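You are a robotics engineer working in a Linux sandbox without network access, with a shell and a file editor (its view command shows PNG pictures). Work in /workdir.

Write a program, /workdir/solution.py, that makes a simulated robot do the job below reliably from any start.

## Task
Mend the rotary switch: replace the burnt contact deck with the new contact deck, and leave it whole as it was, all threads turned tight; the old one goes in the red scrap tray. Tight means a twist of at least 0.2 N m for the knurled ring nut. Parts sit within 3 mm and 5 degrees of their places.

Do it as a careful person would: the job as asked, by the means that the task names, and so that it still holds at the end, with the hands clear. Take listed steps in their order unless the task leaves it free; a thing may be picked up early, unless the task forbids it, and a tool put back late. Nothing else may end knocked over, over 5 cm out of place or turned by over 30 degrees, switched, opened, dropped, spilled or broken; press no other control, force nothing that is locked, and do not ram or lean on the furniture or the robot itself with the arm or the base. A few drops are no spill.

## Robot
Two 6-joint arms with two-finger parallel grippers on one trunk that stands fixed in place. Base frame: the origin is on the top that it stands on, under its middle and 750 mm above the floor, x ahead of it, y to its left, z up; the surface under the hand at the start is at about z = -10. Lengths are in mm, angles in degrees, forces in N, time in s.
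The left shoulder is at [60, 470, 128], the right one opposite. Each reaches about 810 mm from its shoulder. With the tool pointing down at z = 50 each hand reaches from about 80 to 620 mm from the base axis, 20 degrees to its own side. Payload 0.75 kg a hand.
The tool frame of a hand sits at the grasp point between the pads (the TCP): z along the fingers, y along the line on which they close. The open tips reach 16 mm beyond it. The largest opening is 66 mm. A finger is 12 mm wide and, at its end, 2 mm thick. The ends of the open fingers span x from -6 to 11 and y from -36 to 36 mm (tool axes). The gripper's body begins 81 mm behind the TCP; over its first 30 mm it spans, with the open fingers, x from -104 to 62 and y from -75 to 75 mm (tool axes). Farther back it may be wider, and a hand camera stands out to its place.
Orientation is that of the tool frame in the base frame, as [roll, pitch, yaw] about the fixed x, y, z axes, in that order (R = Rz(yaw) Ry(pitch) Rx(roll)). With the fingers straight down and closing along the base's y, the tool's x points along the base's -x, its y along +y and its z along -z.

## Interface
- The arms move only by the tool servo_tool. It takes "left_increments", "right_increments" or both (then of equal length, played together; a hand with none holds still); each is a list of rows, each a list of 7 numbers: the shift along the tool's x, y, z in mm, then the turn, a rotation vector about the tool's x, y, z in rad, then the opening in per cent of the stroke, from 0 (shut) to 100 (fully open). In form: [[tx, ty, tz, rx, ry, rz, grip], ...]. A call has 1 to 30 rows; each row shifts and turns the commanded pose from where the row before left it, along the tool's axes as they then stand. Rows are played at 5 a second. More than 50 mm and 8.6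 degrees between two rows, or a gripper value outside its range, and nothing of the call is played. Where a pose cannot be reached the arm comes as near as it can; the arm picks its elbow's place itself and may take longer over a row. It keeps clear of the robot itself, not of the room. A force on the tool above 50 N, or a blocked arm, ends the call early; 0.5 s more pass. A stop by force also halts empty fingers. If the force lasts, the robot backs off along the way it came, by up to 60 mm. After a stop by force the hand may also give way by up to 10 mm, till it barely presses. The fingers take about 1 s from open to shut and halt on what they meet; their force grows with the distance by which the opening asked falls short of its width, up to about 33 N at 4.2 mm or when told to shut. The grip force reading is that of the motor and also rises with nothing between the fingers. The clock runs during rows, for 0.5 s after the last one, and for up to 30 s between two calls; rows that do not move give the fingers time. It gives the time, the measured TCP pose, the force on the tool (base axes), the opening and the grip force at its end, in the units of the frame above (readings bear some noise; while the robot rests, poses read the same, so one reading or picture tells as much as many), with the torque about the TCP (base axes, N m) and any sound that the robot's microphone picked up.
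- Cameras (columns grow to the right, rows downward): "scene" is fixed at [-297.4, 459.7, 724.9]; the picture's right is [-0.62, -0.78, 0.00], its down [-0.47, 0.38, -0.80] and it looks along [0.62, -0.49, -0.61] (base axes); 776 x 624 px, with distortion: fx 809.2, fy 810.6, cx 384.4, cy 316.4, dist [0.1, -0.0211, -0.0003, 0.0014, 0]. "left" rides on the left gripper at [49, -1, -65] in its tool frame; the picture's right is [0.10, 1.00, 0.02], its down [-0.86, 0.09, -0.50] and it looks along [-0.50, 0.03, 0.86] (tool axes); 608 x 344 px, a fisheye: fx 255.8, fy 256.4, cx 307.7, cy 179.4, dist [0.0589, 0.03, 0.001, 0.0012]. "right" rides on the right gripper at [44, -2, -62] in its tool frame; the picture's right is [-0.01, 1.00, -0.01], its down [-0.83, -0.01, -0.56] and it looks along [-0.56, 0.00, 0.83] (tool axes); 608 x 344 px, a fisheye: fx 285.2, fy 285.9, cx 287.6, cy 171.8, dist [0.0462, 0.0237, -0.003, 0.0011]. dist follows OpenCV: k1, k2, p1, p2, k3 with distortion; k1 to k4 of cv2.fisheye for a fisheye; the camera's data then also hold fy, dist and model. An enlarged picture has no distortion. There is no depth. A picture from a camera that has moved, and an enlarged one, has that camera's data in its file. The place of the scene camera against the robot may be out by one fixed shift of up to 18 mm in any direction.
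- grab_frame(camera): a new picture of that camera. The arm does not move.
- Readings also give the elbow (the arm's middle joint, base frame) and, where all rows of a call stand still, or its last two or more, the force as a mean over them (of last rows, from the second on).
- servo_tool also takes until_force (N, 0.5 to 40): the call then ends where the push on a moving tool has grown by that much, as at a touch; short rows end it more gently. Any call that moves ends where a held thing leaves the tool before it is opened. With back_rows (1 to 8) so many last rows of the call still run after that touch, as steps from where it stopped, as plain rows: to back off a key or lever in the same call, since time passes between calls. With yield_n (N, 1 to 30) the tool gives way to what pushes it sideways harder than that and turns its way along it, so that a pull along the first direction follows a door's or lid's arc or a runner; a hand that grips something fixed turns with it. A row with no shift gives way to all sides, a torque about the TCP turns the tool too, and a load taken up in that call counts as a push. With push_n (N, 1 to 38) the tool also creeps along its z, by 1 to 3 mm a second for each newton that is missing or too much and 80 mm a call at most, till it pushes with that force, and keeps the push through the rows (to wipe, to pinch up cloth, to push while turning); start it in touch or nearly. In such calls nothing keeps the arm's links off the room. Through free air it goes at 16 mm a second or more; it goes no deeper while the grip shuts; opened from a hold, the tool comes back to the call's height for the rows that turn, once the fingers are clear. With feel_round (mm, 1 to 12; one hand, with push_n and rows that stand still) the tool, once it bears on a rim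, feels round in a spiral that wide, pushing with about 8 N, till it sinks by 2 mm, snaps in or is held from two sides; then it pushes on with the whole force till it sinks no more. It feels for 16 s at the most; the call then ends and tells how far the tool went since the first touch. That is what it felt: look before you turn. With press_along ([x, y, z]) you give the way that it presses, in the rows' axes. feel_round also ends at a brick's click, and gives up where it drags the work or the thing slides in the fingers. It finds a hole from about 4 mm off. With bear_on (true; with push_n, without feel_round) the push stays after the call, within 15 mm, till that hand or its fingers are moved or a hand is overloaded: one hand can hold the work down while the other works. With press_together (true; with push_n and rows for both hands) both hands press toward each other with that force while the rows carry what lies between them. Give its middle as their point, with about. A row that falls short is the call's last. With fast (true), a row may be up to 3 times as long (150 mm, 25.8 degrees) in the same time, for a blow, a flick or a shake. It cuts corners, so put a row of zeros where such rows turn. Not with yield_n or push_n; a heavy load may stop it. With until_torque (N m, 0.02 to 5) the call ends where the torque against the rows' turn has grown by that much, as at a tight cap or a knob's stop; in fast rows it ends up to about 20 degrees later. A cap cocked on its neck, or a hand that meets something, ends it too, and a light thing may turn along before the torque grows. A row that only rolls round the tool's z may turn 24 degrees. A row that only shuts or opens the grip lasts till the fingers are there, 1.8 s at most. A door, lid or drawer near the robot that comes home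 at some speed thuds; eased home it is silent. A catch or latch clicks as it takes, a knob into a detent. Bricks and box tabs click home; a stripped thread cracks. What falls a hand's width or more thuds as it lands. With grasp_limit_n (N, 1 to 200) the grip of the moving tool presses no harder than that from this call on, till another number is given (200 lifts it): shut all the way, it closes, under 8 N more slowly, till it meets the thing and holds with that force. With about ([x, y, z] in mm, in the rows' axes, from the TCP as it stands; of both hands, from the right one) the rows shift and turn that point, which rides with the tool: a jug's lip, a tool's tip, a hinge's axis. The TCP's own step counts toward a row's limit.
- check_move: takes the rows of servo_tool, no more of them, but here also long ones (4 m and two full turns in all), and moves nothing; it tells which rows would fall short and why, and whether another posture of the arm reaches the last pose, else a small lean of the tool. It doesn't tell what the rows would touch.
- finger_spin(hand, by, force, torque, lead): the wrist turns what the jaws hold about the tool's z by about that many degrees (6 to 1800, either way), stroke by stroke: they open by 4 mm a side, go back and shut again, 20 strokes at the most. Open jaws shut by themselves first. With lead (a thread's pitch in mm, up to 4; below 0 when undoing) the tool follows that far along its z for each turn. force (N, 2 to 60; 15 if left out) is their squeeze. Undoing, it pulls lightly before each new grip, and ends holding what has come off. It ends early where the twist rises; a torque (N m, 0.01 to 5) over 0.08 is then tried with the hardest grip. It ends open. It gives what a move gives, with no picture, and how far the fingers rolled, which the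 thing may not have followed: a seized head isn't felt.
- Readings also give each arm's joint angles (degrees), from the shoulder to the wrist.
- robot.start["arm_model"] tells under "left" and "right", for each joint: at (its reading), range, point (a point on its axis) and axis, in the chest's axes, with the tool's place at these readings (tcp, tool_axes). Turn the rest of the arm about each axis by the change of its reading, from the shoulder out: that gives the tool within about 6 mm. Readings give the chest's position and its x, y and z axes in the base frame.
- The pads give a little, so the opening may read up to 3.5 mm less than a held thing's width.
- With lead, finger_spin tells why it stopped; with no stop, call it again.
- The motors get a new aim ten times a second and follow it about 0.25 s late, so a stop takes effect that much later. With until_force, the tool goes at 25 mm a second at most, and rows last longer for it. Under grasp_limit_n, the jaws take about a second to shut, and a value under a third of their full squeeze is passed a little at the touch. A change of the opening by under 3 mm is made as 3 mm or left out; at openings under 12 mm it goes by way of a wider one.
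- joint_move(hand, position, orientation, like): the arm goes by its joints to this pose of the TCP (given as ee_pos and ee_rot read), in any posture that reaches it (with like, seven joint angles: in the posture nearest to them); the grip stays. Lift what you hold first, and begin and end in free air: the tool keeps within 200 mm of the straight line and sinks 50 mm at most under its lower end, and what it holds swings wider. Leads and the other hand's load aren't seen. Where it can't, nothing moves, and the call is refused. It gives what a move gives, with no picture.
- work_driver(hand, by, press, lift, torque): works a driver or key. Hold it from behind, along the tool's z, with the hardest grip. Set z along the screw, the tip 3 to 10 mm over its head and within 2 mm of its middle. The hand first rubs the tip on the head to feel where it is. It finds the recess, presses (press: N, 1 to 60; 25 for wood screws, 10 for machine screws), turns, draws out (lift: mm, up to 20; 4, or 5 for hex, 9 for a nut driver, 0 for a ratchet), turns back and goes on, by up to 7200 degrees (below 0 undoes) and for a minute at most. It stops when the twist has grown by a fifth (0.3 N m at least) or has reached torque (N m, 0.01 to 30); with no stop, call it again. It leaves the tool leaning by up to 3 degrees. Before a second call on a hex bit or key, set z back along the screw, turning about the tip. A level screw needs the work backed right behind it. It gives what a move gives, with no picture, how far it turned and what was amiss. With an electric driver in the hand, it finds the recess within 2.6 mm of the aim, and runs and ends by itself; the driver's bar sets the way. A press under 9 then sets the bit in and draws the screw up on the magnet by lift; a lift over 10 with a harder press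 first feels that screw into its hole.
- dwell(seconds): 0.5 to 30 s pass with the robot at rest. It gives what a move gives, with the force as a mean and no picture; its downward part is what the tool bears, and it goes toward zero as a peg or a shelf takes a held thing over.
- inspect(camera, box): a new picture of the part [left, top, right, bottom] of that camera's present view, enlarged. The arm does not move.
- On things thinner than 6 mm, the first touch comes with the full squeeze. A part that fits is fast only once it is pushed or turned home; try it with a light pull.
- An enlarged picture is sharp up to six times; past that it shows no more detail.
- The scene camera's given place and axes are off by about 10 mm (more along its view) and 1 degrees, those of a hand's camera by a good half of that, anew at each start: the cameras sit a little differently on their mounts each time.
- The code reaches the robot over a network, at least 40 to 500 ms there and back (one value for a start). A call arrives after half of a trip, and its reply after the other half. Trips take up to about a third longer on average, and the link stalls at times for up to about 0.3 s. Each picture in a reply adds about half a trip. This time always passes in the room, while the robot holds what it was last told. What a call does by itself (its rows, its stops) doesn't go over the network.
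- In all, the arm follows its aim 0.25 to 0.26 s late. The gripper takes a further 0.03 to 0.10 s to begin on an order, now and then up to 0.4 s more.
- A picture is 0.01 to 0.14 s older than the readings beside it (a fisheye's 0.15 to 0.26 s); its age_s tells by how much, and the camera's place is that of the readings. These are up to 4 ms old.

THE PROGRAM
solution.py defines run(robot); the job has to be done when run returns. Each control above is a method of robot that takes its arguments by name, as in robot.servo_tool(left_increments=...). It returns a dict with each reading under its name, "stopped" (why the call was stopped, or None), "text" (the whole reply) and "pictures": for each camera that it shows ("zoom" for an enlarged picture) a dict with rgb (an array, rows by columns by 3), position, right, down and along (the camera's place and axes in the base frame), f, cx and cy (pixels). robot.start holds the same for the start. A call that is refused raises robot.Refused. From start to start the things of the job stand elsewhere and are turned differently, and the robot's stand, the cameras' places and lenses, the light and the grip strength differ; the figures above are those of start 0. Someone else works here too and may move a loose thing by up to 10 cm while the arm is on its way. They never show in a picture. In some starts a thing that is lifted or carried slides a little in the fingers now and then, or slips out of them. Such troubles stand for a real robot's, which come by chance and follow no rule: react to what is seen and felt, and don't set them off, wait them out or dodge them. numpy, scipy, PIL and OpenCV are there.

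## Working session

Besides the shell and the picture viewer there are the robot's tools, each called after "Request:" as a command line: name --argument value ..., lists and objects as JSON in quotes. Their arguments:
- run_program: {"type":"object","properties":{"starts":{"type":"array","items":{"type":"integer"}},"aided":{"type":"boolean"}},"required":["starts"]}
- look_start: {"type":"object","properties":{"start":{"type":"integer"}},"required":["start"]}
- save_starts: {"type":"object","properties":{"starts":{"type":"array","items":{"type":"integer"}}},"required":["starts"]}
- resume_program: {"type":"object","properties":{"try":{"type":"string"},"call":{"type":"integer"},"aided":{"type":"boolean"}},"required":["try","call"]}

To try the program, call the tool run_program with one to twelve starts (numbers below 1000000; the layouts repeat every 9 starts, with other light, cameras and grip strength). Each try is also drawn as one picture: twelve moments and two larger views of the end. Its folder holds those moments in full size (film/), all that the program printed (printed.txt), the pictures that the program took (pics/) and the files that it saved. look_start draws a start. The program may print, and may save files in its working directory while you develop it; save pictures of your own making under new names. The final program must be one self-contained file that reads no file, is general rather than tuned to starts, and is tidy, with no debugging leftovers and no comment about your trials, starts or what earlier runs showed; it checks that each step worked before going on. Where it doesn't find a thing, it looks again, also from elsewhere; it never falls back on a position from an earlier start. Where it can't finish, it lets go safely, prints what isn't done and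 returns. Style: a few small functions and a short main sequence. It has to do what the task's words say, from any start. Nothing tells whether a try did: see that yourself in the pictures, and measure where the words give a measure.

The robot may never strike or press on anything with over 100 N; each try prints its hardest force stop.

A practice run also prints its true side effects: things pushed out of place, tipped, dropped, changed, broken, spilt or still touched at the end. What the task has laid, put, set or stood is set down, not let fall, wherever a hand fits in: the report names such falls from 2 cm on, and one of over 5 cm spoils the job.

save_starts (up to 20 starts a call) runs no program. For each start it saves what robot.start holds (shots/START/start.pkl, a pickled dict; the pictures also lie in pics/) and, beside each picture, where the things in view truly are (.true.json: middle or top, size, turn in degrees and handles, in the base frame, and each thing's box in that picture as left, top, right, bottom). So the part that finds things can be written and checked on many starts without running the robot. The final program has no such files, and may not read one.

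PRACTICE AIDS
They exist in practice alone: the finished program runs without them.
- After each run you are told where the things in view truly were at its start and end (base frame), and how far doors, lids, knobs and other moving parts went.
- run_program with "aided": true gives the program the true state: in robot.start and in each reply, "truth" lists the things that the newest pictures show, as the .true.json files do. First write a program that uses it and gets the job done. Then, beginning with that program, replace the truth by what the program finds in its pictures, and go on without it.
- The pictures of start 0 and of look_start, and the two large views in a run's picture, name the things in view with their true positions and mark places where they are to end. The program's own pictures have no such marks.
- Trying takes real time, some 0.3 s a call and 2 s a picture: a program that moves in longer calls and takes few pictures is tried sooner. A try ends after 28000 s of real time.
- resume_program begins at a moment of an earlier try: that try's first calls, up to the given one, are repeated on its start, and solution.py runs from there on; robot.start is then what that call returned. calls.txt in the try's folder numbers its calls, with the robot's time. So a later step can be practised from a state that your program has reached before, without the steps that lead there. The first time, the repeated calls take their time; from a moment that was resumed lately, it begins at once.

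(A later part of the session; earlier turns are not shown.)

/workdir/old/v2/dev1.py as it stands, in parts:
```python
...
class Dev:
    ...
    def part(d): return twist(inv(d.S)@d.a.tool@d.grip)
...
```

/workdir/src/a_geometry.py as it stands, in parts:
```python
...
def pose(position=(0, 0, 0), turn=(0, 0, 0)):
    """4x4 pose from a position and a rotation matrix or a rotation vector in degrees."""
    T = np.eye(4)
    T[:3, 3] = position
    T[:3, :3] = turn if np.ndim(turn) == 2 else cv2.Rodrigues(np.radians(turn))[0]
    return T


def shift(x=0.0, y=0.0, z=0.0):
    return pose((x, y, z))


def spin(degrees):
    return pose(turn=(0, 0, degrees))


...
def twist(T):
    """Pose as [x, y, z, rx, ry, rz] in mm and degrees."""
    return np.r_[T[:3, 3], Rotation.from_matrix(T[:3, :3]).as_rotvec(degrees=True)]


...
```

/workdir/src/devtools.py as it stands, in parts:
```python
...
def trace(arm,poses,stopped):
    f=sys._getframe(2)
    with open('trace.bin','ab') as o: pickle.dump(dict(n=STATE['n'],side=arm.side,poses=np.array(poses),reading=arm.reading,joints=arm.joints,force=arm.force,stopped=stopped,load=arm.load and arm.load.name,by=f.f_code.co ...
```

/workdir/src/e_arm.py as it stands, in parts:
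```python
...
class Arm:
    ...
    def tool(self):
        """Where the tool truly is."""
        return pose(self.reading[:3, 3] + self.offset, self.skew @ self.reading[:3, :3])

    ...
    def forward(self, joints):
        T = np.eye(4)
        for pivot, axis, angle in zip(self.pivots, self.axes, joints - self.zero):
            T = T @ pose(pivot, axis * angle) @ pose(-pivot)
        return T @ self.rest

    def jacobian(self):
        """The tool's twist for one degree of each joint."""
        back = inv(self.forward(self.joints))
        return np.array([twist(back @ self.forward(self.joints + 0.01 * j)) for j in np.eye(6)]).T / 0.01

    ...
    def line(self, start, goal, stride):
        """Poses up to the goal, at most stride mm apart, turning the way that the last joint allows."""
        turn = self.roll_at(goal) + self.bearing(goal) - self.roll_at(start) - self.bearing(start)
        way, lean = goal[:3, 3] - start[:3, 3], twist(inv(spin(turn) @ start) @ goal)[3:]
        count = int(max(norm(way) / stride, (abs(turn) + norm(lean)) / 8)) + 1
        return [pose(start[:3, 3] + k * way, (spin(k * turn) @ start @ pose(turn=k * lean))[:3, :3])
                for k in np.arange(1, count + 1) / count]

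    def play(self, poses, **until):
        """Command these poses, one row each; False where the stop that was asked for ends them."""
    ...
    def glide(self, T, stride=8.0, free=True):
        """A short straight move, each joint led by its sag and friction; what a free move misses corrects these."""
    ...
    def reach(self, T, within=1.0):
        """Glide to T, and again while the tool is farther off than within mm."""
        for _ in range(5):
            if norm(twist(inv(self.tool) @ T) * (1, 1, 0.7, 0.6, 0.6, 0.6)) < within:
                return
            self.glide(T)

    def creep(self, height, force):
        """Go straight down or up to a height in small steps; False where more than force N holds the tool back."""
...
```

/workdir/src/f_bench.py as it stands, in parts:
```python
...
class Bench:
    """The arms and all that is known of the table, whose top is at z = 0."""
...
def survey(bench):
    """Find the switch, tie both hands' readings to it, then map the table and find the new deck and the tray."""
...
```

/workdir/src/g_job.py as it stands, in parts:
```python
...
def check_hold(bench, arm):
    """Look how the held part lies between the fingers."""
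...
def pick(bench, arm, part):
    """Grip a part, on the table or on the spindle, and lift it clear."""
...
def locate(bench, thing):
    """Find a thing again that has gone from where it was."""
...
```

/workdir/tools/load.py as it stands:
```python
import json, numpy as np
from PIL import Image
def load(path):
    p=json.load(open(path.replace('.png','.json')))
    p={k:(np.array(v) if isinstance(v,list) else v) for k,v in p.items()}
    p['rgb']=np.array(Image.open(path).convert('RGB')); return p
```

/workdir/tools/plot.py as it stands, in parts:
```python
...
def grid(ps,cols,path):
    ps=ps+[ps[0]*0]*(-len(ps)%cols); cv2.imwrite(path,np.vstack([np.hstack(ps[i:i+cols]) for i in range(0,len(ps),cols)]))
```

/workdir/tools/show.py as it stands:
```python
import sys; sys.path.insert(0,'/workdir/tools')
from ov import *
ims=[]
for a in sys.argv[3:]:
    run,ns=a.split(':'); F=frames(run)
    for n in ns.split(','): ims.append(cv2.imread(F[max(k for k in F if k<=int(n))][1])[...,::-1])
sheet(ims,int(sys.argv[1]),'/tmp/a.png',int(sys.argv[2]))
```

```bash
cd /workdir && cat tools/plot.py | head -30; cat > tools/jd.py <<'E'
import sys; sys.path.insert(0,'/workdir/tools')
from ov import *
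def ik(arm,T,q):
    q=q.copy()
    for _ in range(12):
        arm.joints=q; d=np.linalg.solve(arm.jacobian(),twist(inv(arm.forward(q))@T)); q=q+d
        if norm(d)<1e-3: break
    return q
def traces(run):
    f=open(f'/workdir/runs/{run}/trace.bin','rb'); out=[]
    while True:
        try: out.append(pickle.load(f))
        except EOFError: break
    arms={s:Arm(FakeRobot,s) for s in ('left','right')}; last={}
    for r in out:
        a=arms[r['side']]; q=r['joints']; F=a.forward(q); r['fk']=twist(inv(F)@r['reading'])
        r['qc']=ik(a,F@inv(r['reading'])@r['poses'][-1],q); r['e']=r['qc']-q
        p=last.get(r['side'],r); r['dq']=q-p['joints']; r['dqc']=r['qc']-p['qc']; r['e0']=p['e']
        r['dlast']=r['qc']-ik(a,F@inv(r['reading'])@r['poses'][-2],q) if len(r['poses'])>1 else r['dqc']
        last[r['side']]=r
    return out
if __name__=='__main__':
    pickle.dump({r:traces(r) for r in sys.argv[1:]},open('/tmp/tr.pkl','wb'))
E
python3 tools/jd.py 023_start{12,13,16,20,24,19}; python3 -c "
import pickle,numpy as np
np.set_printoptions(precision=2,suppress=True)
D=pickle.load(open('/tmp/tr.pkl','rb'))
for k,R in D.items():
  for s in ('left','right'):
    a=np.array([r['fk'] for r in R if r['side']==s]); print(k,s,len(a),a.mean(0),a.std(0))
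"
```

```text
import numpy as np, cv2
def panel(series,title,w=500,h=260):
    im=np.full((h,w,3),255,np.uint8); lo=min(np.min(s) for s in series); hi=max(np.max(s) for s in series)+1e-9
    for s,c in zip(series,[(0,0,0),(0,0,255),(255,0,0),(0,160,0),(200,0,200),(0,160,200)]):
        p=np.c_[np.linspace(5,w-5,len(s)),h-5-(np.array(s)-lo)/(hi-lo)*(h-25)].astype(np.int32); cv2.polylines(im,[p],False,c)
    cv2.putText(im,f'{title} [{lo:.2f},{hi:.2f}]',(5,14),0,.5,(0,0,0)); return im
def grid(ps,cols,path):
    ps=ps+[ps[0]*0]*(-len(ps)%cols); cv2.imwrite(path,np.vstack([np.hstack(ps[i:i+cols]) for i in range(0,len(ps),cols)]))
023_start12 left 457 [-0.06  0.04 -0.02 -0.   -0.01  0.  ] [0.25 0.25 0.31 0.05 0.05 0.05]
023_start12 right 59 [ 0.   -0.08  0.09  0.01  0.02 -0.02] [0.21 0.23 0.3  0.05 0.05 0.05]
023_start13 left 518 [-0.05  0.01 -0.05 -0.    0.   -0.01] [0.27 0.25 0.26 0.05 0.05 0.05]
023_start13 right 72 [-0.03 -0.16 -0.02  0.01  0.01  0.01] [0.23 0.29 0.31 0.04 0.05 0.05]
023_start16 left 566 [-0.05  0.04 -0.04 -0.   -0.   -0.  ] [0.24 0.25 0.28 0.05 0.05 0.05]
023_start16 right 58 [-0.02 -0.09  0.09  0.01  0.02 -0.01] [0.23 0.29 0.3  0.05 0.05 0.04]
023_start20 left 19 [-0.19  0.12 -0.08 -0.01 -0.    0.01] [0.18 0.24 0.22 0.04 0.04 0.05]
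023_start20 right 493 [-0.04 -0.02  0.03  0.    0.   -0.01] [0.25 0.25 0.29 0.05 0.05 0.06]
023_start24 left 557 [-0.02  0.01 -0.06 -0.   -0.01 -0.01] [0.26 0.28 0.32 0.05 0.05 0.05]
023_start24 right 89 [-0.05  0.03 -0.   -0.   -0.   -0.01] [0.21 0.23 0.27 0.06 0.05 0.04]
023_start19 left 620 [-0.06 -0.   -0.03 -0.   -0.    0.  ] [0.24 0.25 0.28 0.05 0.05 0.05]
023_start19 right 55 [-0.04 -0.06 -0.03  0.01  0.02 -0.  ] [0.22 0.23 0.2  0.05 0.05 0.04]
```

```bash
cd /workdir && cat >> tools/plot.py <<'E'
def scatter(x,y,title,c=None,w=400,h=260,lim=None):
    im=np.full((h,w,3),255,np.uint8); x=np.array(x,float); y=np.array(y,float)
    x0,x1,y0,y1=lim or (x.min(),x.max()+1e-9,y.min(),y.max()+1e-9)
    P=lambda a,b:(int(5+(a-x0)/(x1-x0)*(w-10)),int(h-5-(b-y0)/(y1-y0)*(h-25)))
    for g in np.arange(np.ceil(y0*2)/2,y1,.5)[:30]: cv2.line(im,P(x0,g),P(x1,g),(120,120,120) if g==0 else (220,220,220))
    cv2.line(im,P(0,y0),P(0,y1),(120,120,120))
    for i in range(len(x)): cv2.circle(im,P(x[i],y[i]),2,[(0,0,0),(0,0,255),(255,0,0),(0,160,0),(200,0,200)][0 if c is None else int(c[i])],-1)
    cv2.putText(im,f'{title} x[{x0:.1f},{x1:.1f}] y[{y0:.1f},{y1:.1f}]',(5,14),0,.45,(0,0,0)); cv2.rectangle(im,(0,0),(w-1,h-1),(0,0,0)); return im
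E
cat > /tmp/p.py <<'E'
import sys; sys.path.insert(0,'/workdir/tools')
from plot import *; import pickle
D=pickle.load(open('/tmp/tr.pkl','rb')); ps=[]
for k in ('023_start13','023_start16'):
    R=[r for r in D[k] if r['side']=='left' and r['by'] in('go','glide') and r['by2']!='let_go' and not r['stopped']]
    for j in range(6):
        ps.append(scatter([np.arcsinh(r['dq'][j]*2) for r in R],[r['e'][j] for r in R],f'{k[4:]} J{j+1}',[1 if r['by']=='go' else 2 if r['by2']=='travel' else 0 for r in R],w=460,h=240))
grid(ps,3,'/tmp/a.png')
E
python3 /tmp/p.py
```

```text
(no output)
```

View /tmp/a.png

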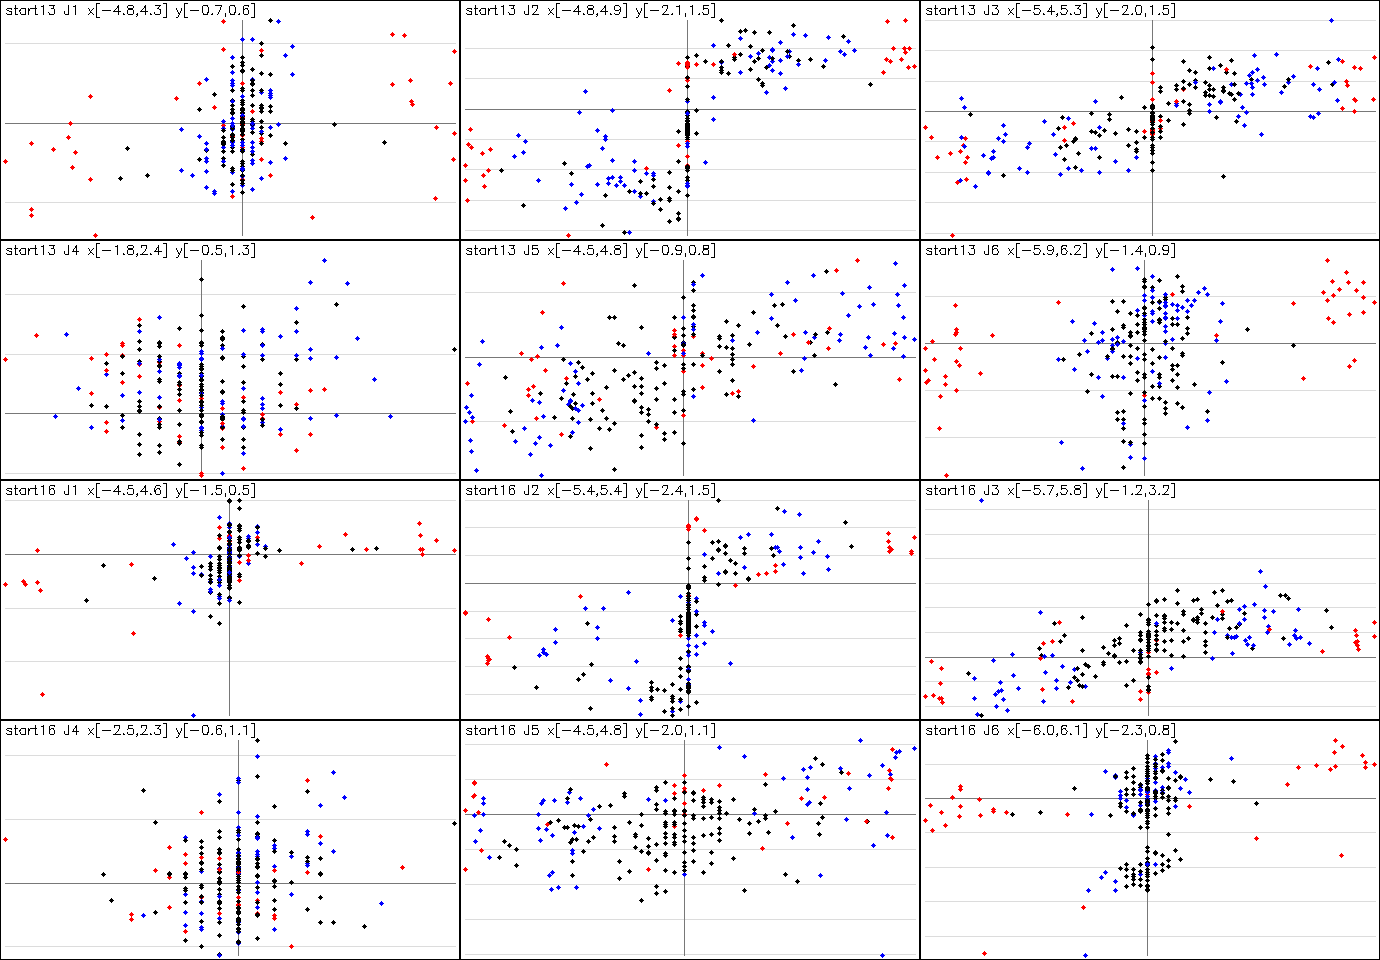

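```bash
cd /workdir && cat > /tmp/p.py <<'E'
import sys; sys.path.insert(0,'/workdir/tools')
from plot import *; from jd import *
D=pickle.load(open('/tmp/tr.pkl','rb')); ps=[]
for k,R in D.items():
    L={int(m[0]):eval(m[1]) for m in re.findall(r'#(\d+) [lr] .* M (\[[^]]*\])',open(f'runs/{k}/log.txt').read())}
    arms={s:Arm(FakeRobot,s) for s in ('left','right')}
    for r in R:
        a=arms[r['side']]; a.joints=r['joints']; J=a.jacobian(); Rm=r['reading'][:3,:3]
        r['tau']=-(np.degrees(J[:3].T@(Rm.T@r['force']))/1000+J[3:].T@(Rm.T@np.array(L[r['n']])))
pickle.dump(D,open('/tmp/tr.pkl','wb'))
k='023_start13'
R=[r for r in D[k] if r['side']=='left' and r['n']<490 and not r['stopped'] and r['by']!='roll']
for j in range(6):
    ps.append(scatter([r['tau'][j] for r in R],[r['e'][j] for r in R],f'e vs tau J{j+1}',[1 if r['by']=='go' else 2 if r['by2']=='travel' else 3 if r['by']=='creep' else 0 for r in R],w=460,h=240))
R=[r for r in R if r['by'] in('go','glide')]
for j in range(6):
    ps.append(scatter([np.arcsinh(r['dq'][j]*2) for r in R],[r['tau'][j] for r in R],f'tau vs dq J{j+1}',[1 if r['by']=='go' else 2 if r['by2']=='travel' else 0 for r in R],w=460,h=240))
grid(ps,3,'/tmp/a.png')
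E
python3 /tmp/p.py
```

```text
(no output)
```

View /tmp/a.png

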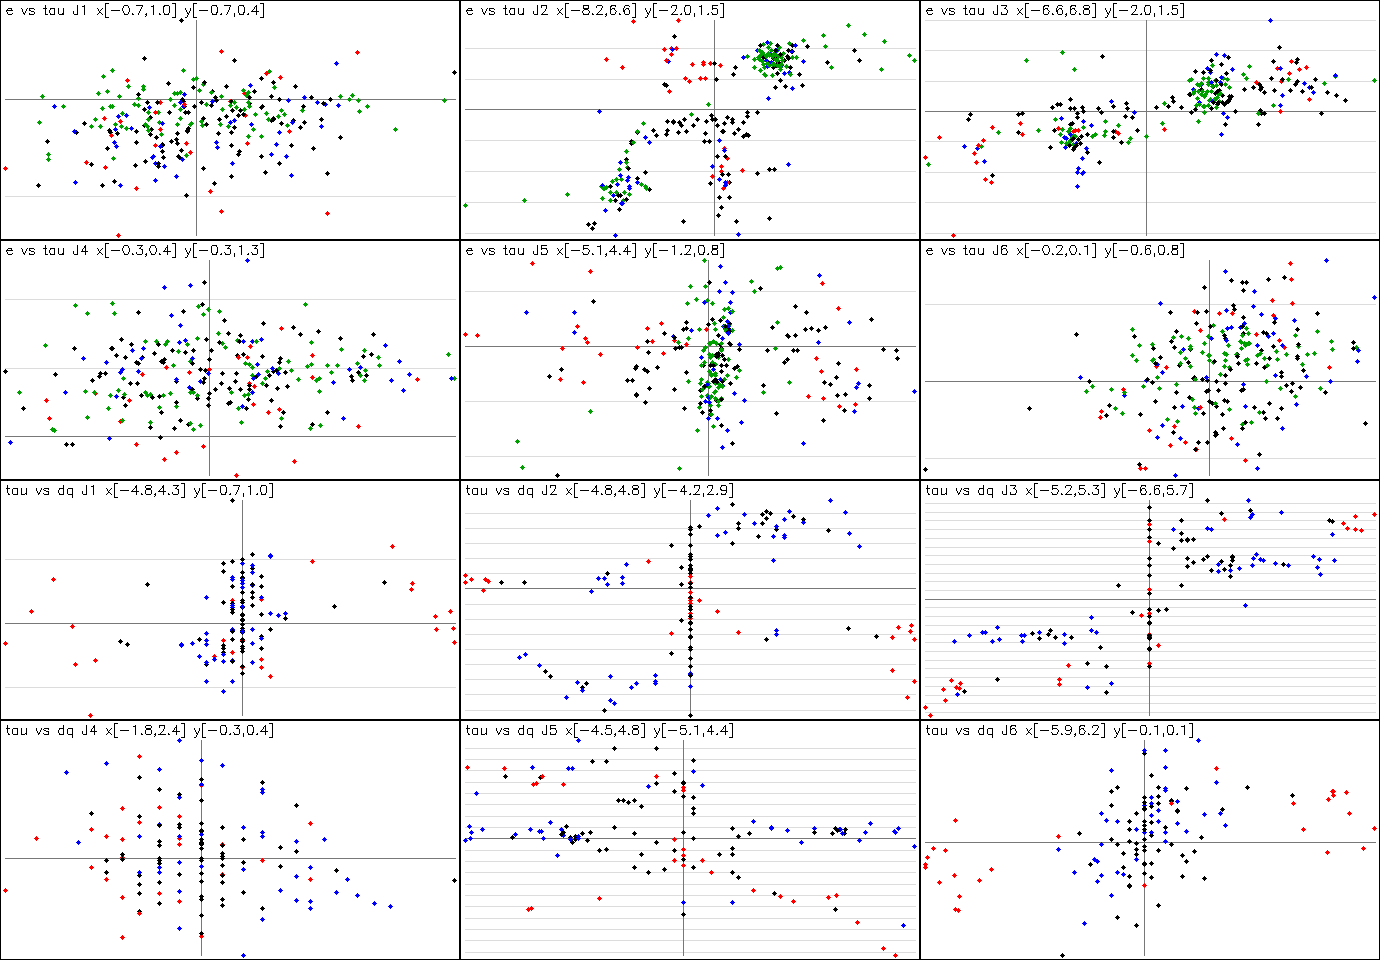

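```bash
cd /workdir && cat > /tmp/p.py <<'E'
import sys; sys.path.insert(0,'/workdir/tools')
from plot import *; from jd import *
D=pickle.load(open('/tmp/tr.pkl','rb')); ps=[]
k='023_start13'
R=[r for r in D[k] if r['side']=='left' and r['n']<490 and not r['stopped']]
for j in (0,1,2,3,4,5):
    ps.append(scatter(np.arange(len(R)),[r['e'][j] for r in R],f'e vs call J{j+1}',[1 if r['by']=='go' else 2 if r['by2']=='travel' else 3 if r['by']=='creep' else 4 if r['by']=='roll' else 0 for r in R],w=1400,h=190,lim=(0,len(R),-2 if j in(1,2) else -1,1.5 if j in (1,2) else 1)))
grid(ps,1,'/tmp/a.png')
E
python3 /tmp/p.py
```

```text
(no output)
```

View /tmp/a.png

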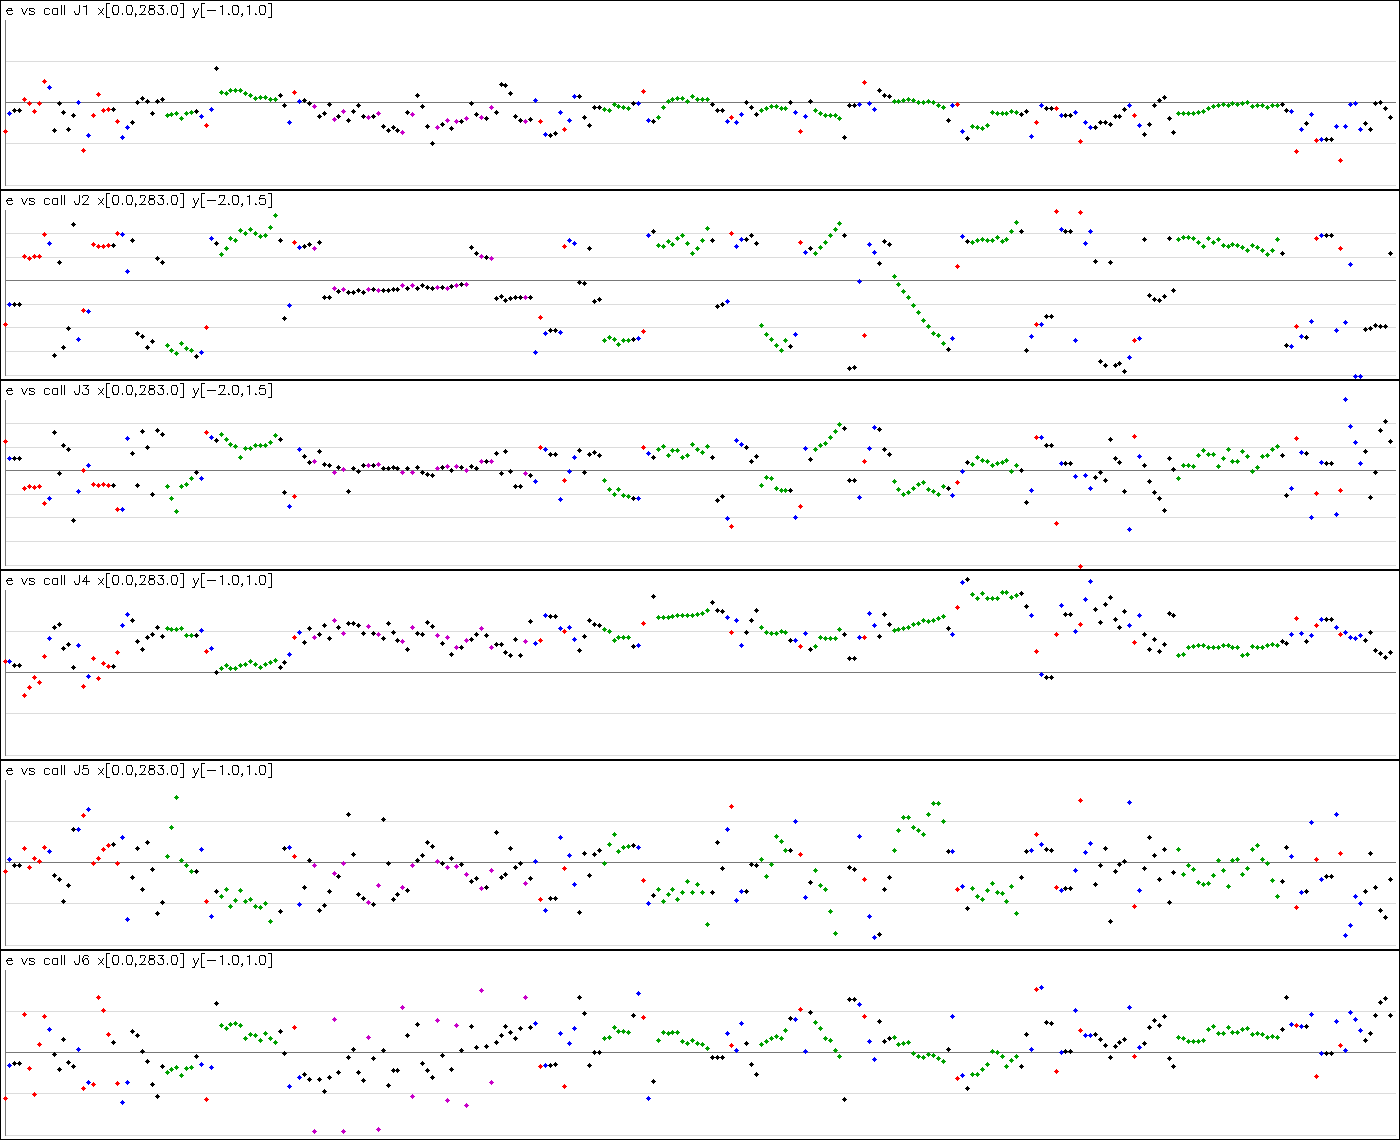

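```bash
cd /workdir && cat > tools/tries.py <<'E'
import re,sys,glob
for d in sorted(sum((glob.glob(f'/workdir/runs/{a}*') for a in sys.argv[1:]),[])):
    out=[]
    for l in open(d+'/log.txt'):
        if l.startswith('STEP'): step=l.split()[-1]; first=True
        v=re.findall(r'\[([^]]*)\]',l)
        if l.startswith('  try'): t=[float(x) for x in v[1].split()]
        if l.startswith('  down'):
            w=[float(x) for x in v[0].split()]; depth=float(l.split(']')[1].split()[0])
            out.append((f'\n   {step}:' if first else '')+f' ({t[0]:.1f},{t[1]:.1f}>{w[0]:.1f},{w[1]:.1f},{w[2]-depth:.1f})'); first=False
    print(d.split('/')[-1],''.join(out))
E
python3 tools/tries.py 023 022_start9 022_start15 022_start16
```

```text
022_start15 
   deck: (0.4,0.2>-0.8,0.5,1.5)
   plate: (0.2,-0.5>-0.6,-1.4,-0.2)
   nut: (0.4,-0.0>-0.9,0.4,5.3) (-0.7,0.9>-1.1,2.0,5.4) (0.2,-0.5>-1.4,0.3,5.4) (1.4,1.2>-0.1,1.7,5.1) (-1.0,-0.1>-2.7,0.1,5.0) (-0.1,-0.3>0.3,-0.7,-0.7)
   knob: (-0.1,-0.4>0.1,-0.3,-2.3)
022_start16 
   deck: (-0.4,0.1>0.4,-0.2,0.8)
   plate: (0.1,0.2>1.0,0.9,0.8)
   nut: (0.7,0.0>-0.7,-0.2,-1.1)
   knob: (-1.5,-0.7>-0.6,-0.6,4.8) (-0.1,0.7>0.8,1.3,6.0) (0.3,-1.4>-0.1,-1.7,4.1) (1.2,1.4>1.5,1.5,6.1) (-1.3,-0.5>-0.4,-1.0,-3.6)
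022_start9 
   deck: (-0.6,-0.2>0.2,0.2,0.9)
   plate: (0.1,0.8>0.9,0.6,1.1)
   nut: (0.6,-0.1>0.3,0.9,-1.0)
   knob: (-0.5,0.3>0.2,0.5,6.7) (0.0,0.8>-0.3,1.0,6.8) (-0.1,-0.8>-0.0,-0.5,6.0) (0.8,0.9>1.4,1.6,7.0) (-1.7,0.4>-1.8,0.7,6.6) (0.7,-1.3>-0.5,-0.1,-4.0)
023_start12 
   deck: (0.2,0.1>1.2,0.8,2.1)
   plate: (0.4,-0.3>-0.2,-0.9,1.0)
   nut: (-0.4,-0.1>-0.9,1.1,-1.5)
   knob: (-0.6,0.0>-0.3,0.0,5.5) (-1.2,0.5>-0.1,1.5,6.2) (-0.6,-1.3>-0.1,-1.1,-2.6)
023_start13 
   deck: (-0.2,0.1>2.2,0.8,1.0)
   plate: (0.1,-0.1>1.9,0.1,0.7)
   nut: (0.1,-0.1>0.1,-0.9,-2.0)
   knob: (0.5,-0.3>1.4,0.6,5.9) (-1.1,0.5>-0.3,1.0,4.8) (-0.1,-0.7>-0.1,-1.4,4.0) (0.8,0.6>0.8,1.0,5.3) (-0.8,-0.4>0.2,-1.1,-3.9)
023_start16 
   deck: (-0.1,-0.2>1.0,0.6,1.0)
   plate: (-0.1,0.8>0.4,-0.5,4.3) (-1.2,0.3>0.1,-0.7,4.4) (0.6,-0.6>0.3,-0.5,-0.4)
   nut: (-0.1,0.5>0.9,1.2,5.2) (-1.0,0.8>-0.4,1.6,5.2) (0.4,-0.5>-0.5,-1.2,-0.7)
   knob: (0.4,-0.0>-0.5,-1.0,6.4) (0.3,0.1>0.5,0.4,5.8) (0.4,-0.4>-0.7,-1.2,4.9) (0.8,1.4>1.3,1.8,5.9) (-1.1,-0.1>-0.8,-0.9,5.1) (1.6,-0.5>1.7,-0.5,5.9) (-0.4,1.3>-0.2,1.2,6.2) (-0.8,-2.2>-0.8,-1.3,-3.4)
023_start19 
   deck: (0.3,0.2>1.2,1.8,0.1)
   plate: (-0.2,-0.2>1.0,1.3,0.3)
   nut: (0.6,0.3>1.5,1.3,-2.8)
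   knob: (-0.4,-0.1>-0.5,0.0,5.0) (-0.5,1.3>-0.2,0.8,4.9) (-0.3,-1.5>0.1,-1.1,4.5) (1.0,1.5>1.0,1.2,4.0) (-1.9,-0.1>-1.1,-0.6,4.4) (1.4,-2.0>3.0,-1.0,4.6) (-0.9,1.9>-0.7,2.6,5.0) (-1.1,-2.2>-0.6,-1.6,4.9) (1.9,0.6>1.5,0.8,4.0) (-2.3,0.7>-3.3,0.8,4.6) (0.9,-2.5>0.7,-3.2,4.5) (0.7,3.7>1.0,3.7,5.2) (-2.8,-1.0>-2.4,-0.4,4.7) (2.9,-1.0>3.4,-0.6,4.8)
   knob: (0.1,0.2>1.2,1.6,-4.9)
023_start20 
   deck: (-0.3,0.8>-0.1,0.3,1.1)
   plate: (-0.5,0.7>-0.3,0.6,0.2)
   nut: (1.2,-0.6>1.3,-0.0,-1.5)
   knob: (-0.9,1.4>-0.3,1.4,5.6) (-1.1,-0.9>-0.8,-0.9,5.8) (-0.8,-1.2>-0.3,-1.1,5.6) (0.3,0.9>0.2,1.0,5.9) (-0.4,-0.1>-0.6,0.1,5.6) (1.6,-0.7>0.7,-0.6,-3.6)
023_start24 
   deck: (0.0,0.9>0.7,1.1,1.0)
   plate: (-0.0,-0.1>0.9,0.7,19.7) (-2.5,-0.3>-3.3,-0.5,19.9) (-1.4,-1.5>-0.1,-0.6,-0.3)
   nut: (0.2,0.3>-1.1,1.0,-1.4)
   knob: (0.1,0.8>0.2,2.2,5.1) (-0.6,1.0>0.3,0.9,-4.0)
```

```bash
cd /workdir && cat > solution.py <<'E'
import sys; sys.path.insert(0,'/workdir/src')
from g_job import *
def wiggle(arm,deg):
    c=arm.command; W=pose(arm.wrist)
    arm.play([c@W@pose(turn=(*(spin(60*i)[:2,0]*deg*min(1,(i+1)/6)),1.5*np.sin(i*1.7)))@inv(W) for i in range(13)]+[c])
def run(robot):
    import devtools; robot = devtools.Log(robot)
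    bench = Bench(robot); devtools.STATE['bench'] = bench
    survey(bench)
    arm=bench.worker; part=bench.knob
    locate(bench,part); pick(bench,arm,part)
    now=lambda: twist(inv(bench.switch@shift(z=part.seat))@arm.tool@arm.grip)
    for k in range(21):
        aside=spin(137.5*k)[:2,0]*(0,1,2)[k//7]+(0,-.5)
        check_hold(bench,arm)
        arm.reach(bench.switch@shift(*aside,part.entry+4)@inv(arm.grip),.8)
        goal=part.seat+4+inv(arm.grip)[2,3]; out=[]; 
        ok=arm.creep(goal,6); out.append(now().round(1)); how='direct'
        for how2 in (('w1','w2','push'),('push','w1','w2'))[k%2]:
            if ok or now()[2]<6: break
            how=how2
            if how=='push': ok=arm.creep(goal,18)
            else: wiggle(arm,int(how[1])); ok=arm.creep(goal,6)
            out.append(now()[:3].round(1))
        log('TRIAL',k,how if ok or now()[2]<6 else 'FAIL',*out)
        arm.creep(arm.tool[2,3]+4,32)
        arm.glide(shift(z=part.entry+9-(arm.tool@arm.grip)[2,3])@arm.tool,free=False)
E
```

```text
(no output)
```

Request:
run_program --starts '[16,19,20]' --aided true

```text
start 16: the program ran to its end; ended at 649 s after 622 calls; force stops 0; side effects: wr knob is still touched; picture: runs/024_start16/film.png
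truly, at the start (base frame, mm): new contact deck middle [119.0, -58.0, 4.0], turned -100.0 degrees; scale plate middle [326.0, 17.0, 65.0], turned -100.0 degrees; knurled ring nut middle [326.0, 17.0, 76.0], turned 168.0 degrees; pointer knob middle [327.0, 17.0, 94.0], turned -100.0 degrees; burnt contact deck middle [326.0, 17.0, 53.0], turned -100.0 degrees; red scrap tray top [364.0, -237.0, 0.0], turned -105.0 degrees; switch leaflet middle [506.0, 65.0, 134.0], turned -98.0 degrees; red scrap tray middle [364.0, -237.0, 8.0], turned -105.0 degrees
truly, at the end (base frame, mm): new contact deck middle [119.0, -58.0, 4.0], turned -100.0 degrees; scale plate middle [326.0, 17.0, 65.0], turned -100.0 degrees; knurled ring nut middle [326.0, 17.0, 76.0], turned 168.0 degrees; pointer knob middle [322.0, 17.0, 124.0], turned -102.0 degrees; burnt contact deck middle [326.0, 17.0, 53.0], turned -100.0 degrees; red scrap tray top [364.0, -237.0, 0.0], turned -105.0 degrees; switch leaflet middle [506.0, 65.0, 134.0], turned -98.0 degrees; red scrap tray middle [364.0, -237.0, 8.0], turned -105.0 degrees

start 19: the program ran to its end; ended at 657 s after 569 calls; force stops 0; side effects: wr knob is still touched; picture: runs/024_start19/film.png
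truly, at the start (base frame, mm): new contact deck middle [185.0, -53.0, 2.0], turned -48.0 degrees; scale plate middle [296.0, 90.0, 61.0], turned -84.0 degrees; knurled ring nut middle [296.0, 90.0, 72.0], turned -5.0 degrees; pointer knob middle [297.0, 90.0, 90.0], turned -84.0 degrees; burnt contact deck middle [296.0, 90.0, 50.0], turned -84.0 degrees; red scrap tray top [277.0, -198.0, -2.0], turned -100.0 degrees; red scrap tray middle [277.0, -198.0, 6.0], turned -100.0 degrees; switch leaflet middle [552.0, 61.0, 122.0], turned -89.0 degrees
truly, at the end (base frame, mm): new contact deck middle [185.0, -53.0, 2.0], turned -48.0 degrees; scale plate middle [296.0, 90.0, 61.0], turned -84.0 degrees; knurled ring nut middle [296.0, 90.0, 72.0], turned -5.0 degrees; pointer knob middle [295.0, 92.0, 109.0], turned -84.0 degrees; burnt contact deck middle [296.0, 90.0, 50.0], turned -84.0 degrees; red scrap tray top [277.0, -198.0, -2.0], turned -100.0 degrees; red scrap tray middle [277.0, -198.0, 6.0], turned -100.0 degrees; switch leaflet middle [552.0, 61.0, 122.0], turned -89.0 degrees

start 20: the program ran to its end; ended at 664 s after 600 calls; force stops 0; side effects: wr knob is still touched; picture: runs/024_start20/film.png
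truly, at the start (base frame, mm): new contact deck middle [242.0, -172.0, -1.0], turned -74.0 degrees; scale plate middle [307.0, -19.0, 60.0], turned -104.0 degrees; knurled ring nut middle [307.0, -19.0, 70.0], turned -162.0 degrees; pointer knob middle [308.0, -19.0, 89.0], turned -104.0 degrees; burnt contact deck middle [307.0, -19.0, 48.0], turned -104.0 degrees; red scrap tray top [246.0, -361.0, -5.0], turned -79.0 degrees; red scrap tray middle [246.0, -361.0, 2.0], turned -79.0 degrees; switch leaflet middle [533.0, 47.0, 132.0], turned -95.0 degrees
truly, at the end (base frame, mm): new contact deck middle [242.0, -172.0, -1.0], turned -74.0 degrees; scale plate middle [307.0, -19.0, 60.0], turned -104.0 degrees; knurled ring nut middle [307.0, -19.0, 70.0], turned -162.0 degrees; pointer knob middle [308.0, -18.0, 109.0], turned -104.0 degrees; burnt contact deck middle [307.0, -19.0, 48.0], turned -104.0 degrees; red scrap tray top [246.0, -361.0, -5.0], turned -79.0 degrees; switch leaflet middle [533.0, 47.0, 132.0], turned -95.0 degrees; red scrap tray middle [246.0, -361.0, 2.0], turned -79.0 degrees
```

```bash
cd /workdir && for k in 16 19 20; do echo == $k; grep TRIAL runs/024_start$k/log.txt | sed -E 's/ +/ /g; s/\[ /[/g; s/TRIAL //'; done
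```

```text
== 16
0 w2 [0.6 -0.2 10.1 0.2 -0.4 -0. ] [0.1 0.1 9.6] [0.4 0. 2. ]
1 FAIL [1.4 0.3 10.4 0.4 -0.7 -0. ] [2.9 1.5 10.4] [3.7 2. 10.3] [7.3 7.5 10.8]
2 direct [0.4 -0.2 3.3 -0.1 0. 0.1]
3 direct [0.6 -0.2 3. 0.1 -0.2 -0.2]
4 direct [-0. -0.4 2.9 0.1 -0.3 0.1]
5 direct [-0.3 -0.7 1.6 0.2 -0.3 -0.1]
6 w2 [0.2 -0.2 9.9 0.1 -0.2 -0.1] [0. 0.1 10. ] [0.5 0.2 2.9]
7 push [-1.5 -1.3 10.4 0.2 0.1 -0.1] [-0.3 -0.4 2.2]
8 direct [-0.5 -0.8 3.5 -0.3 0.2 -0.1]
9 w1 [-0. 0.6 10.1 0.3 -0.4 -0.1] [0.9 1.2 9.6] [1.3 1.6 7.3]
10 w1 [1.3 -1. 9.1 0.6 -0.7 -0.2] [0.7 0.9 3.5]
11 w1 [0.3 0.9 8.7 0.4 -0.4 -0.1] [0.9 1.2 8.6] [1.3 1.8 5.3]
12 FAIL [-0.4 -1.8 8.2 0. -0.4 -0.1] [2.8 1.1 7.6] [4.9 2.7 7.8] [8.3 4.9 8. ]
13 FAIL [1. -0.4 8.4 0.1 -0.2 -0.2] [3.9 2.8 8.2] [5.5 4.8 7.7] [2.9 5.6 6.6]
14 direct [-0.9 1.3 4.8 0.3 -0.3 -0.1]
15 direct [-0. -2.7 4.2 0.3 -0.4 -0.3]
16 direct [2.5 1.2 4.3 0.3 -0.4 -0.2]
17 direct [-2.1 -0.5 3.8 0.2 0. -0.4]
18 direct [1.4 -2.8 4.1 -0. -0.1 0.1]
19 direct [0.2 2.6 4.2 0.5 -0.5 -0. ]
20 direct [-1.1 -2. 4.9 -0. -0.3 -0.3]
== 19
0 w1 [0.5 -0.6 9.1 0.3 -0.4 -0.1] [0.4 0. 4.6]
1 push [0.3 -0.7 9.1 -0.1 -0.2 0. ] [-0.1 -0.4 2.5]
2 w1 [0.8 -0.2 9.4 0.1 -0.1 0.4] [0.4 -0.3 3.2]
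3 w1 [0.9 -0.4 9.4 -0.1 -0.4 -0. ] [0.9 -0.6 9.2] [0.5 0. 4.8]
4 direct [0.6 -0.4 3.2 0.2 -0.1 0. ]
5 direct [-0. -0.1 2.3 0. -0.2 0.1]
6 w1 [0.6 -0.1 9.3 0.2 0.1 0.1] [0.3 -0.6 4.2]
7 direct [0.4 -0.5 2.8 0.1 -0.4 0.2]
8 w1 [1.2 0.1 9.5 0.1 -0.2 0.2] [0.4 0. 5.7]
9 direct [0. -0.5 3.1 0. -0.1 -0.1]
10 w2 [1.8 -1.2 10. 0.5 -0.3 0. ] [1.6 -0.9 9.9] [0.4 -0.4 3.1]
11 FAIL [2.3 1. 10.1 0.2 -0.2 -0.3] [4.2 1.9 10. ] [4.7 2.1 10.2] [8.8 4.5 10.7]
12 direct [0. -0.6 3. 0.2 -0.6 0.1]
13 FAIL [2.4 -0.2 10.3 0.3 -0.2 0.2] [3.6 0.6 10.2] [4.3 0.9 10.4] [9. 3.3 11. ]
14 w2 [-1. 1. 9.8 0.2 -0. -0.2] [0.8 0.4 9.3] [1. -0.1 4.1]
15 FAIL [1.4 -1.8 9.8 -0. -0.2 0.1] [3.5 -1.1 9.7] [5. 0.3 10. ] [7.4 4. 10.5]
16 w2 [3.4 1.2 9.8 0.2 -0.4 -0.2] [6. 2.7 10.1] [13.1 5.7 3. ]
17 FAIL [-2.5 -0.1 9.9 0.1 -0.3 -0.3] [-1.3 0.3 10. ] [-0.2 1. 10.1] [0.5 0.1 9.3]
18 w1 [1.2 -1.7 9.8 0.1 0. -0.1] [0.4 -0.7 3.2]
19 FAIL [-0.7 2.8 10.1 0.1 -0.1 0. ] [1.7 3.6 10.2] [2.5 4.3 10.1] [6.4 7.7 10.7]
20 w1 [-1.9 -1.7 9.6 0. 0.1 -0.1] [-0.3 -0.7 4.4]
== 20
0 direct [0.1 -0.6 3.6 0.2 0.5 0.1]
1 direct [0.2 -0.5 3.2 -0.1 0.5 0.1]
2 direct [0.3 -0.4 2.9 0.1 0.2 0.2]
3 direct [0.2 -0.2 3.7 0.1 0.4 -0.2]
4 direct [0.3 -0.2 3.2 0.2 0.2 0.3]
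5 push [1.6 -0.4 10.4 0. -0.3 -0. ] [0.1 -0.1 1.3]
6 direct [0.2 -0.6 3.6 -0.1 0.4 -0.3]
7 push [-0.7 -0.9 9.9 0.3 0.3 -0.1] [0.2 -0.7 3.9]
8 direct [0. -0.7 3.7 -0.1 0.3 0.4]
9 FAIL [-2.2 0.3 10.5 0.2 0.4 -0.2] [-2.8 0.5 10.5] [-5.5 1.4 10.5] [-4.3 1.8 10.7]
10 direct [0.1 -0.6 2.6 0.3 0.5 0. ]
11 push [1.2 -0.2 10.7 0.3 0.4 0.3] [0.3 0.2 2.4]
12 direct [0.2 -0.6 3.1 0.1 0.1 0. ]
13 direct [0.5 -0.5 3.7 0.1 0.4 -0.2]
14 direct [0.7 0. 1.7 -0.2 0. 0.3]
15 w2 [0. -1.8 10.2 0. 0.3 0.1] [-0.2 -1.4 10.1] [-0.6 -1.2 10.1] [-0.5 -0.2 5. ]
16 FAIL [2. 0.6 10.8 0. 0.3 0. ] [2.1 -0. 10.4] [3.9 -0.3 10.6] [3.8 -0.2 10.5]
17 direct [0.1 -0.7 1.7 0. 0.1 0.1]
18 w1 [2.2 -1.7 10.6 0.1 0.1 -0.1] [0.7 -0.4 2.8]
19 w2 [1.1 1.2 10.7 0.2 -0. 0.1] [1. 1.2 10.6] [0.6 1.1 10.5] [-0. -0.1 2.6]
20 w1 [-0.5 -2.6 10.5 0.1 -0. 0.1] [0.4 -0.3 3.8]
```

```bash
cd /workdir && grep -B1 -E '^  held' runs/024_start16/log.txt | grep -oE '#[0-9]+|knob\[[^ ]* [^ ]* [^ ]*|held.*' | tr '\n' ' ' | sed -E 's/#/\n#/g; s/ +/ /g' | sed -n '9,20p'; python3 tools/show.py 4 400 024_start16:$(grep -B1 -E '^  held' runs/024_start16/log.txt | grep -oE '#[0-9]+' | tr -d '#' | sed -n '9p;13p;15p;17p' | paste -sd,)
```

```text
#243 knob[326.0, 18.0, 113.0]-100.0/2 held knob 0.86 moved [-0.01 -0.1 0.02 -0.19 0. -0.04] in tool [ 3.5 0.21 35.27] w 12.0 
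#271 knob[327.0, 16.0, 111.0]-100.0/1 held knob 0.86 moved [-0.02 -0.45 -1.96 -1.35 0.1 0.1 ] in tool [ 4.06 0.24 37.2 ] w 12.0 
#295 knob[326.0, 18.0, 115.0]-100.0/2 held knob 0.85 moved [ 0.01 -0.24 0.17 -0.31 0.01 0.05] in tool [ 4.28 0.23 37.01] w 12.0 
#312 knob[327.0, 17.0, 111.0]-100.0/1 held knob 0.85 moved [-0. 0.04 -0.12 -0.02 0.01 0.01] in tool [ 4.25 0.24 37.14] w 12.0 
#355 knob[327.0, 16.0, 114.0]-100.0/2 held knob 0.72 moved [ 0.07 -0.39 -0.88 -2.21 0.15 0.19] in tool [ 4.72 0.17 37.98] w 12.0 
#378 knob[326.0, 18.0, 112.0]-100.0/2 held knob 0.77 moved [-0.19 -0.68 0.42 -1.05 0.26 -0.18] in tool [ 5.34 0.35 37.48] w 12.0 
#416 knob[326.0, 18.0, 111.0]-100.0/4 held knob 0.62 moved [ 0.06 0.35 -1.44 -0.34 0.26 0.4 ] in tool [ 5.2 0.3 38.95] w 12.3 
#457 knob[328.0, 9.0, 118.0]-101.0/3 held knob 0.61 moved [ 0. -0.15 0.56 -0.51 -0.08 0.19] in tool [ 5.26 0.29 38.37] w 12.0 
#491 knob[328.0, 16.0, 115.0]-102.0/9 held knob 0.51 moved [ 0.26 2.01 -4.58 -0.06 0.35 0.08] in tool [ 3.99 0.12 43.21] w 12.3 
#510 knob[323.0, 20.0, 122.0]-101.0/11 held knob 0.58 moved [-0.02 0.44 -0.81 -0.29 0.11 0.4 ] in tool [ 3.69 0.16 44.08] w 12.3 
#529 knob[319.0, 20.0, 121.0]-101.0/10 held knob 0.58 moved [-0.09 -0.4 0.44 -0.22 0.1 0.18] in tool [ 4.01 0.23 43.58] w 12.3 
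#550 knob[323.0, 16.0, 123.0]-101.0/10 held knob 0.58 moved [ 0.07 0.55 -0.95 0.27 -0.06 -0.02] in tool [ 3.63 0.2 44.61] w 12.3 
```

View /tmp/a.png

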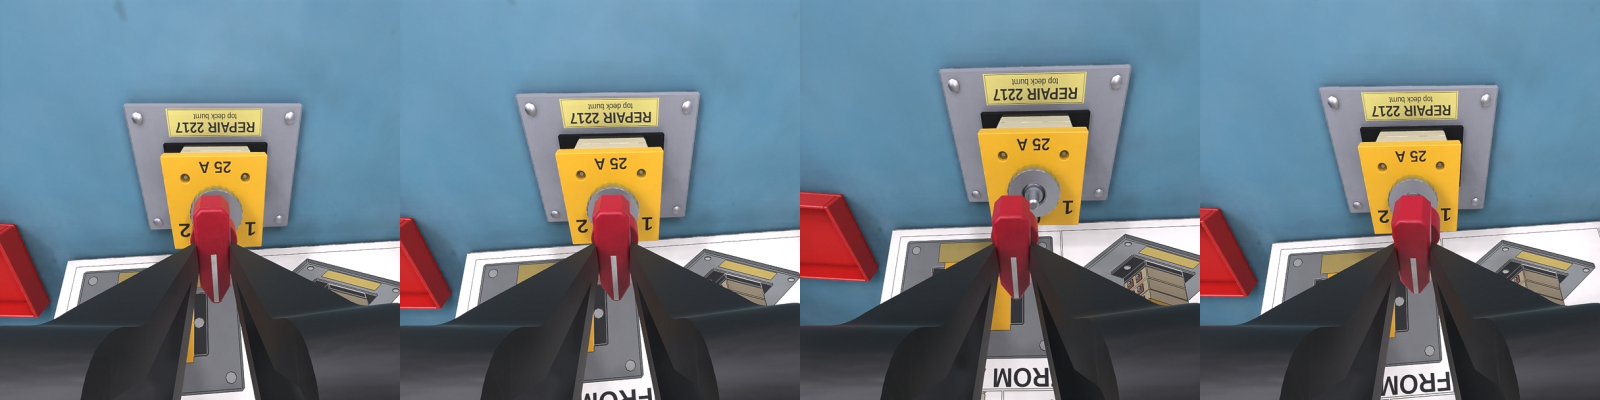

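```bash
cd /workdir; cat > /tmp/p.py <<'E'
import sys; sys.path.insert(0,'/workdir/tools')
from jd import *
from scipy.optimize import minimize
D=pickle.load(open('/tmp/tr.pkl','rb'))
SEQ=[[r for r in R if r['side']==s] for R in D.values() for s in ('left','right')]
def free(r): return r['by'] in('go','glide') and r['by2'] not in('let_go','lower_onto','put_on','draw_off') and not r['stopped']
for j in range(6):
    rows=[]
    for R in SEQ:
        st=[i for i,r in enumerate(R) if r['stopped']]; R=R[:st[0]] if st else R
        R=[r for r in R if free(r) and abs(r['dq'][j])>.05 and r['dq'][j]*r['dlast'][j]>0]
        if len(R)<12: continue
        s=np.sign([r['dq'][j] for r in R]); a=np.abs([r['dq'][j] for r in R]); e=np.array([r['e'][j] for r in R])
        A=np.c_[s*0+1,s,s*np.exp(-a/1.)]; c=np.linalg.solve(A.T@A+.3*np.eye(3),A.T@e)
        rows.append([len(R),*c,np.std(e-A@c)])
    rows=np.array(rows); print('J',j+1,'mean',rows.mean(0),'sd',rows.std(0)); 
    if j in(1,2): print(rows.T)
E
python3 /tmp/p.py
```

```text
J 1 mean [57.91 -0.1   0.16 -0.04  0.15] sd [35.37  0.05  0.05  0.06  0.03]
J 2 mean [66.64 -0.39  0.92  0.05  0.51] sd [40.34  0.28  0.09  0.28  0.09]
[[107.    16.    85.    22.    96.    23.   109.   101.    30.   118.    26.  ]
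 [ -0.36  -0.67  -0.23   0.03  -0.63  -0.69  -0.69   0.15  -0.6   -0.28  -0.28]
 [  0.98   0.8    0.99   0.88   0.98   0.81   1.01   1.07   0.85   0.91   0.85]
 [ -0.08  -0.18   0.04  -0.38  -0.11   0.58  -0.08  -0.01   0.1    0.07   0.56]
 [  0.47   0.65   0.38   0.58   0.55   0.57   0.61   0.47   0.48   0.34   0.49]]
J 3 mean [86.45  0.15  0.48 -0.19  0.44] sd [55.97  0.35  0.11  0.2   0.09]
[[136.    23.   101.    28.   142.    24.   141.   165.    36.   130.    25.  ]
 [  0.62   0.45  -0.05  -0.19   0.16   0.31   0.61  -0.64   0.11   0.14   0.09]
 [  0.52   0.32   0.56   0.36   0.59   0.24   0.48   0.61   0.52   0.58   0.49]
 [ -0.19  -0.09  -0.3   -0.1   -0.36   0.38  -0.24  -0.32  -0.33  -0.37  -0.2 ]
 [  0.51   0.4    0.36   0.36   0.4    0.52   0.59   0.52   0.46   0.26   0.43]]
J 4 mean [62.36  0.25  0.07  0.07  0.26] sd [38.02  0.13  0.08  0.15  0.06]
J 5 mean [91.36 -0.19  0.26 -0.17  0.31] sd [58.37  0.27  0.07  0.1   0.06]
J 6 mean [79.25  0.05  0.3  -0.21  0.24] sd [51.84  0.18  0.06  0.12  0.05]
```

```bash
cd /workdir && cat > /tmp/p.py <<'E'
import sys; sys.path.insert(0,'/workdir/tools')
from jd import *; from plot import *
D=pickle.load(open('/tmp/tr.pkl','rb'))
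def free(r): return r['by'] in('go','glide') and r['by2'] not in('let_go','lower_onto','put_on','draw_off') and not r['stopped']
d=[.15,.95,.5,.1,.25,.25]; ps=[]
for k in ('023_start12','023_start16','023_start24'):
    R=[r for r in D[k] if r['side']=='left']; st=[i for i,r in enumerate(R) if r['stopped']]; R0=R[:st[0]] if st else R
    for j in (1,2):
        R=[r for r in R0 if free(r) and abs(r['dq'][j])>.05 and r['dq'][j]*r['dlast'][j]>0]
        res=[r['e'][j]-d[j]*np.sign(r['dq'][j]) for r in R]; c=[r['dq'][j]>0 for r in R]
        ps.append(scatter([r['joints'][j] for r in R],res,f'{k[9:]} J{j+1} vs q',c,w=350,h=240))
        ps.append(scatter([r['n'] for r in R],res,f'J{j+1} vs n',c,w=350,h=240))
grid(ps,4,'/tmp/a.png')
E
python3 /tmp/p.py
```

```text
(no output)
```

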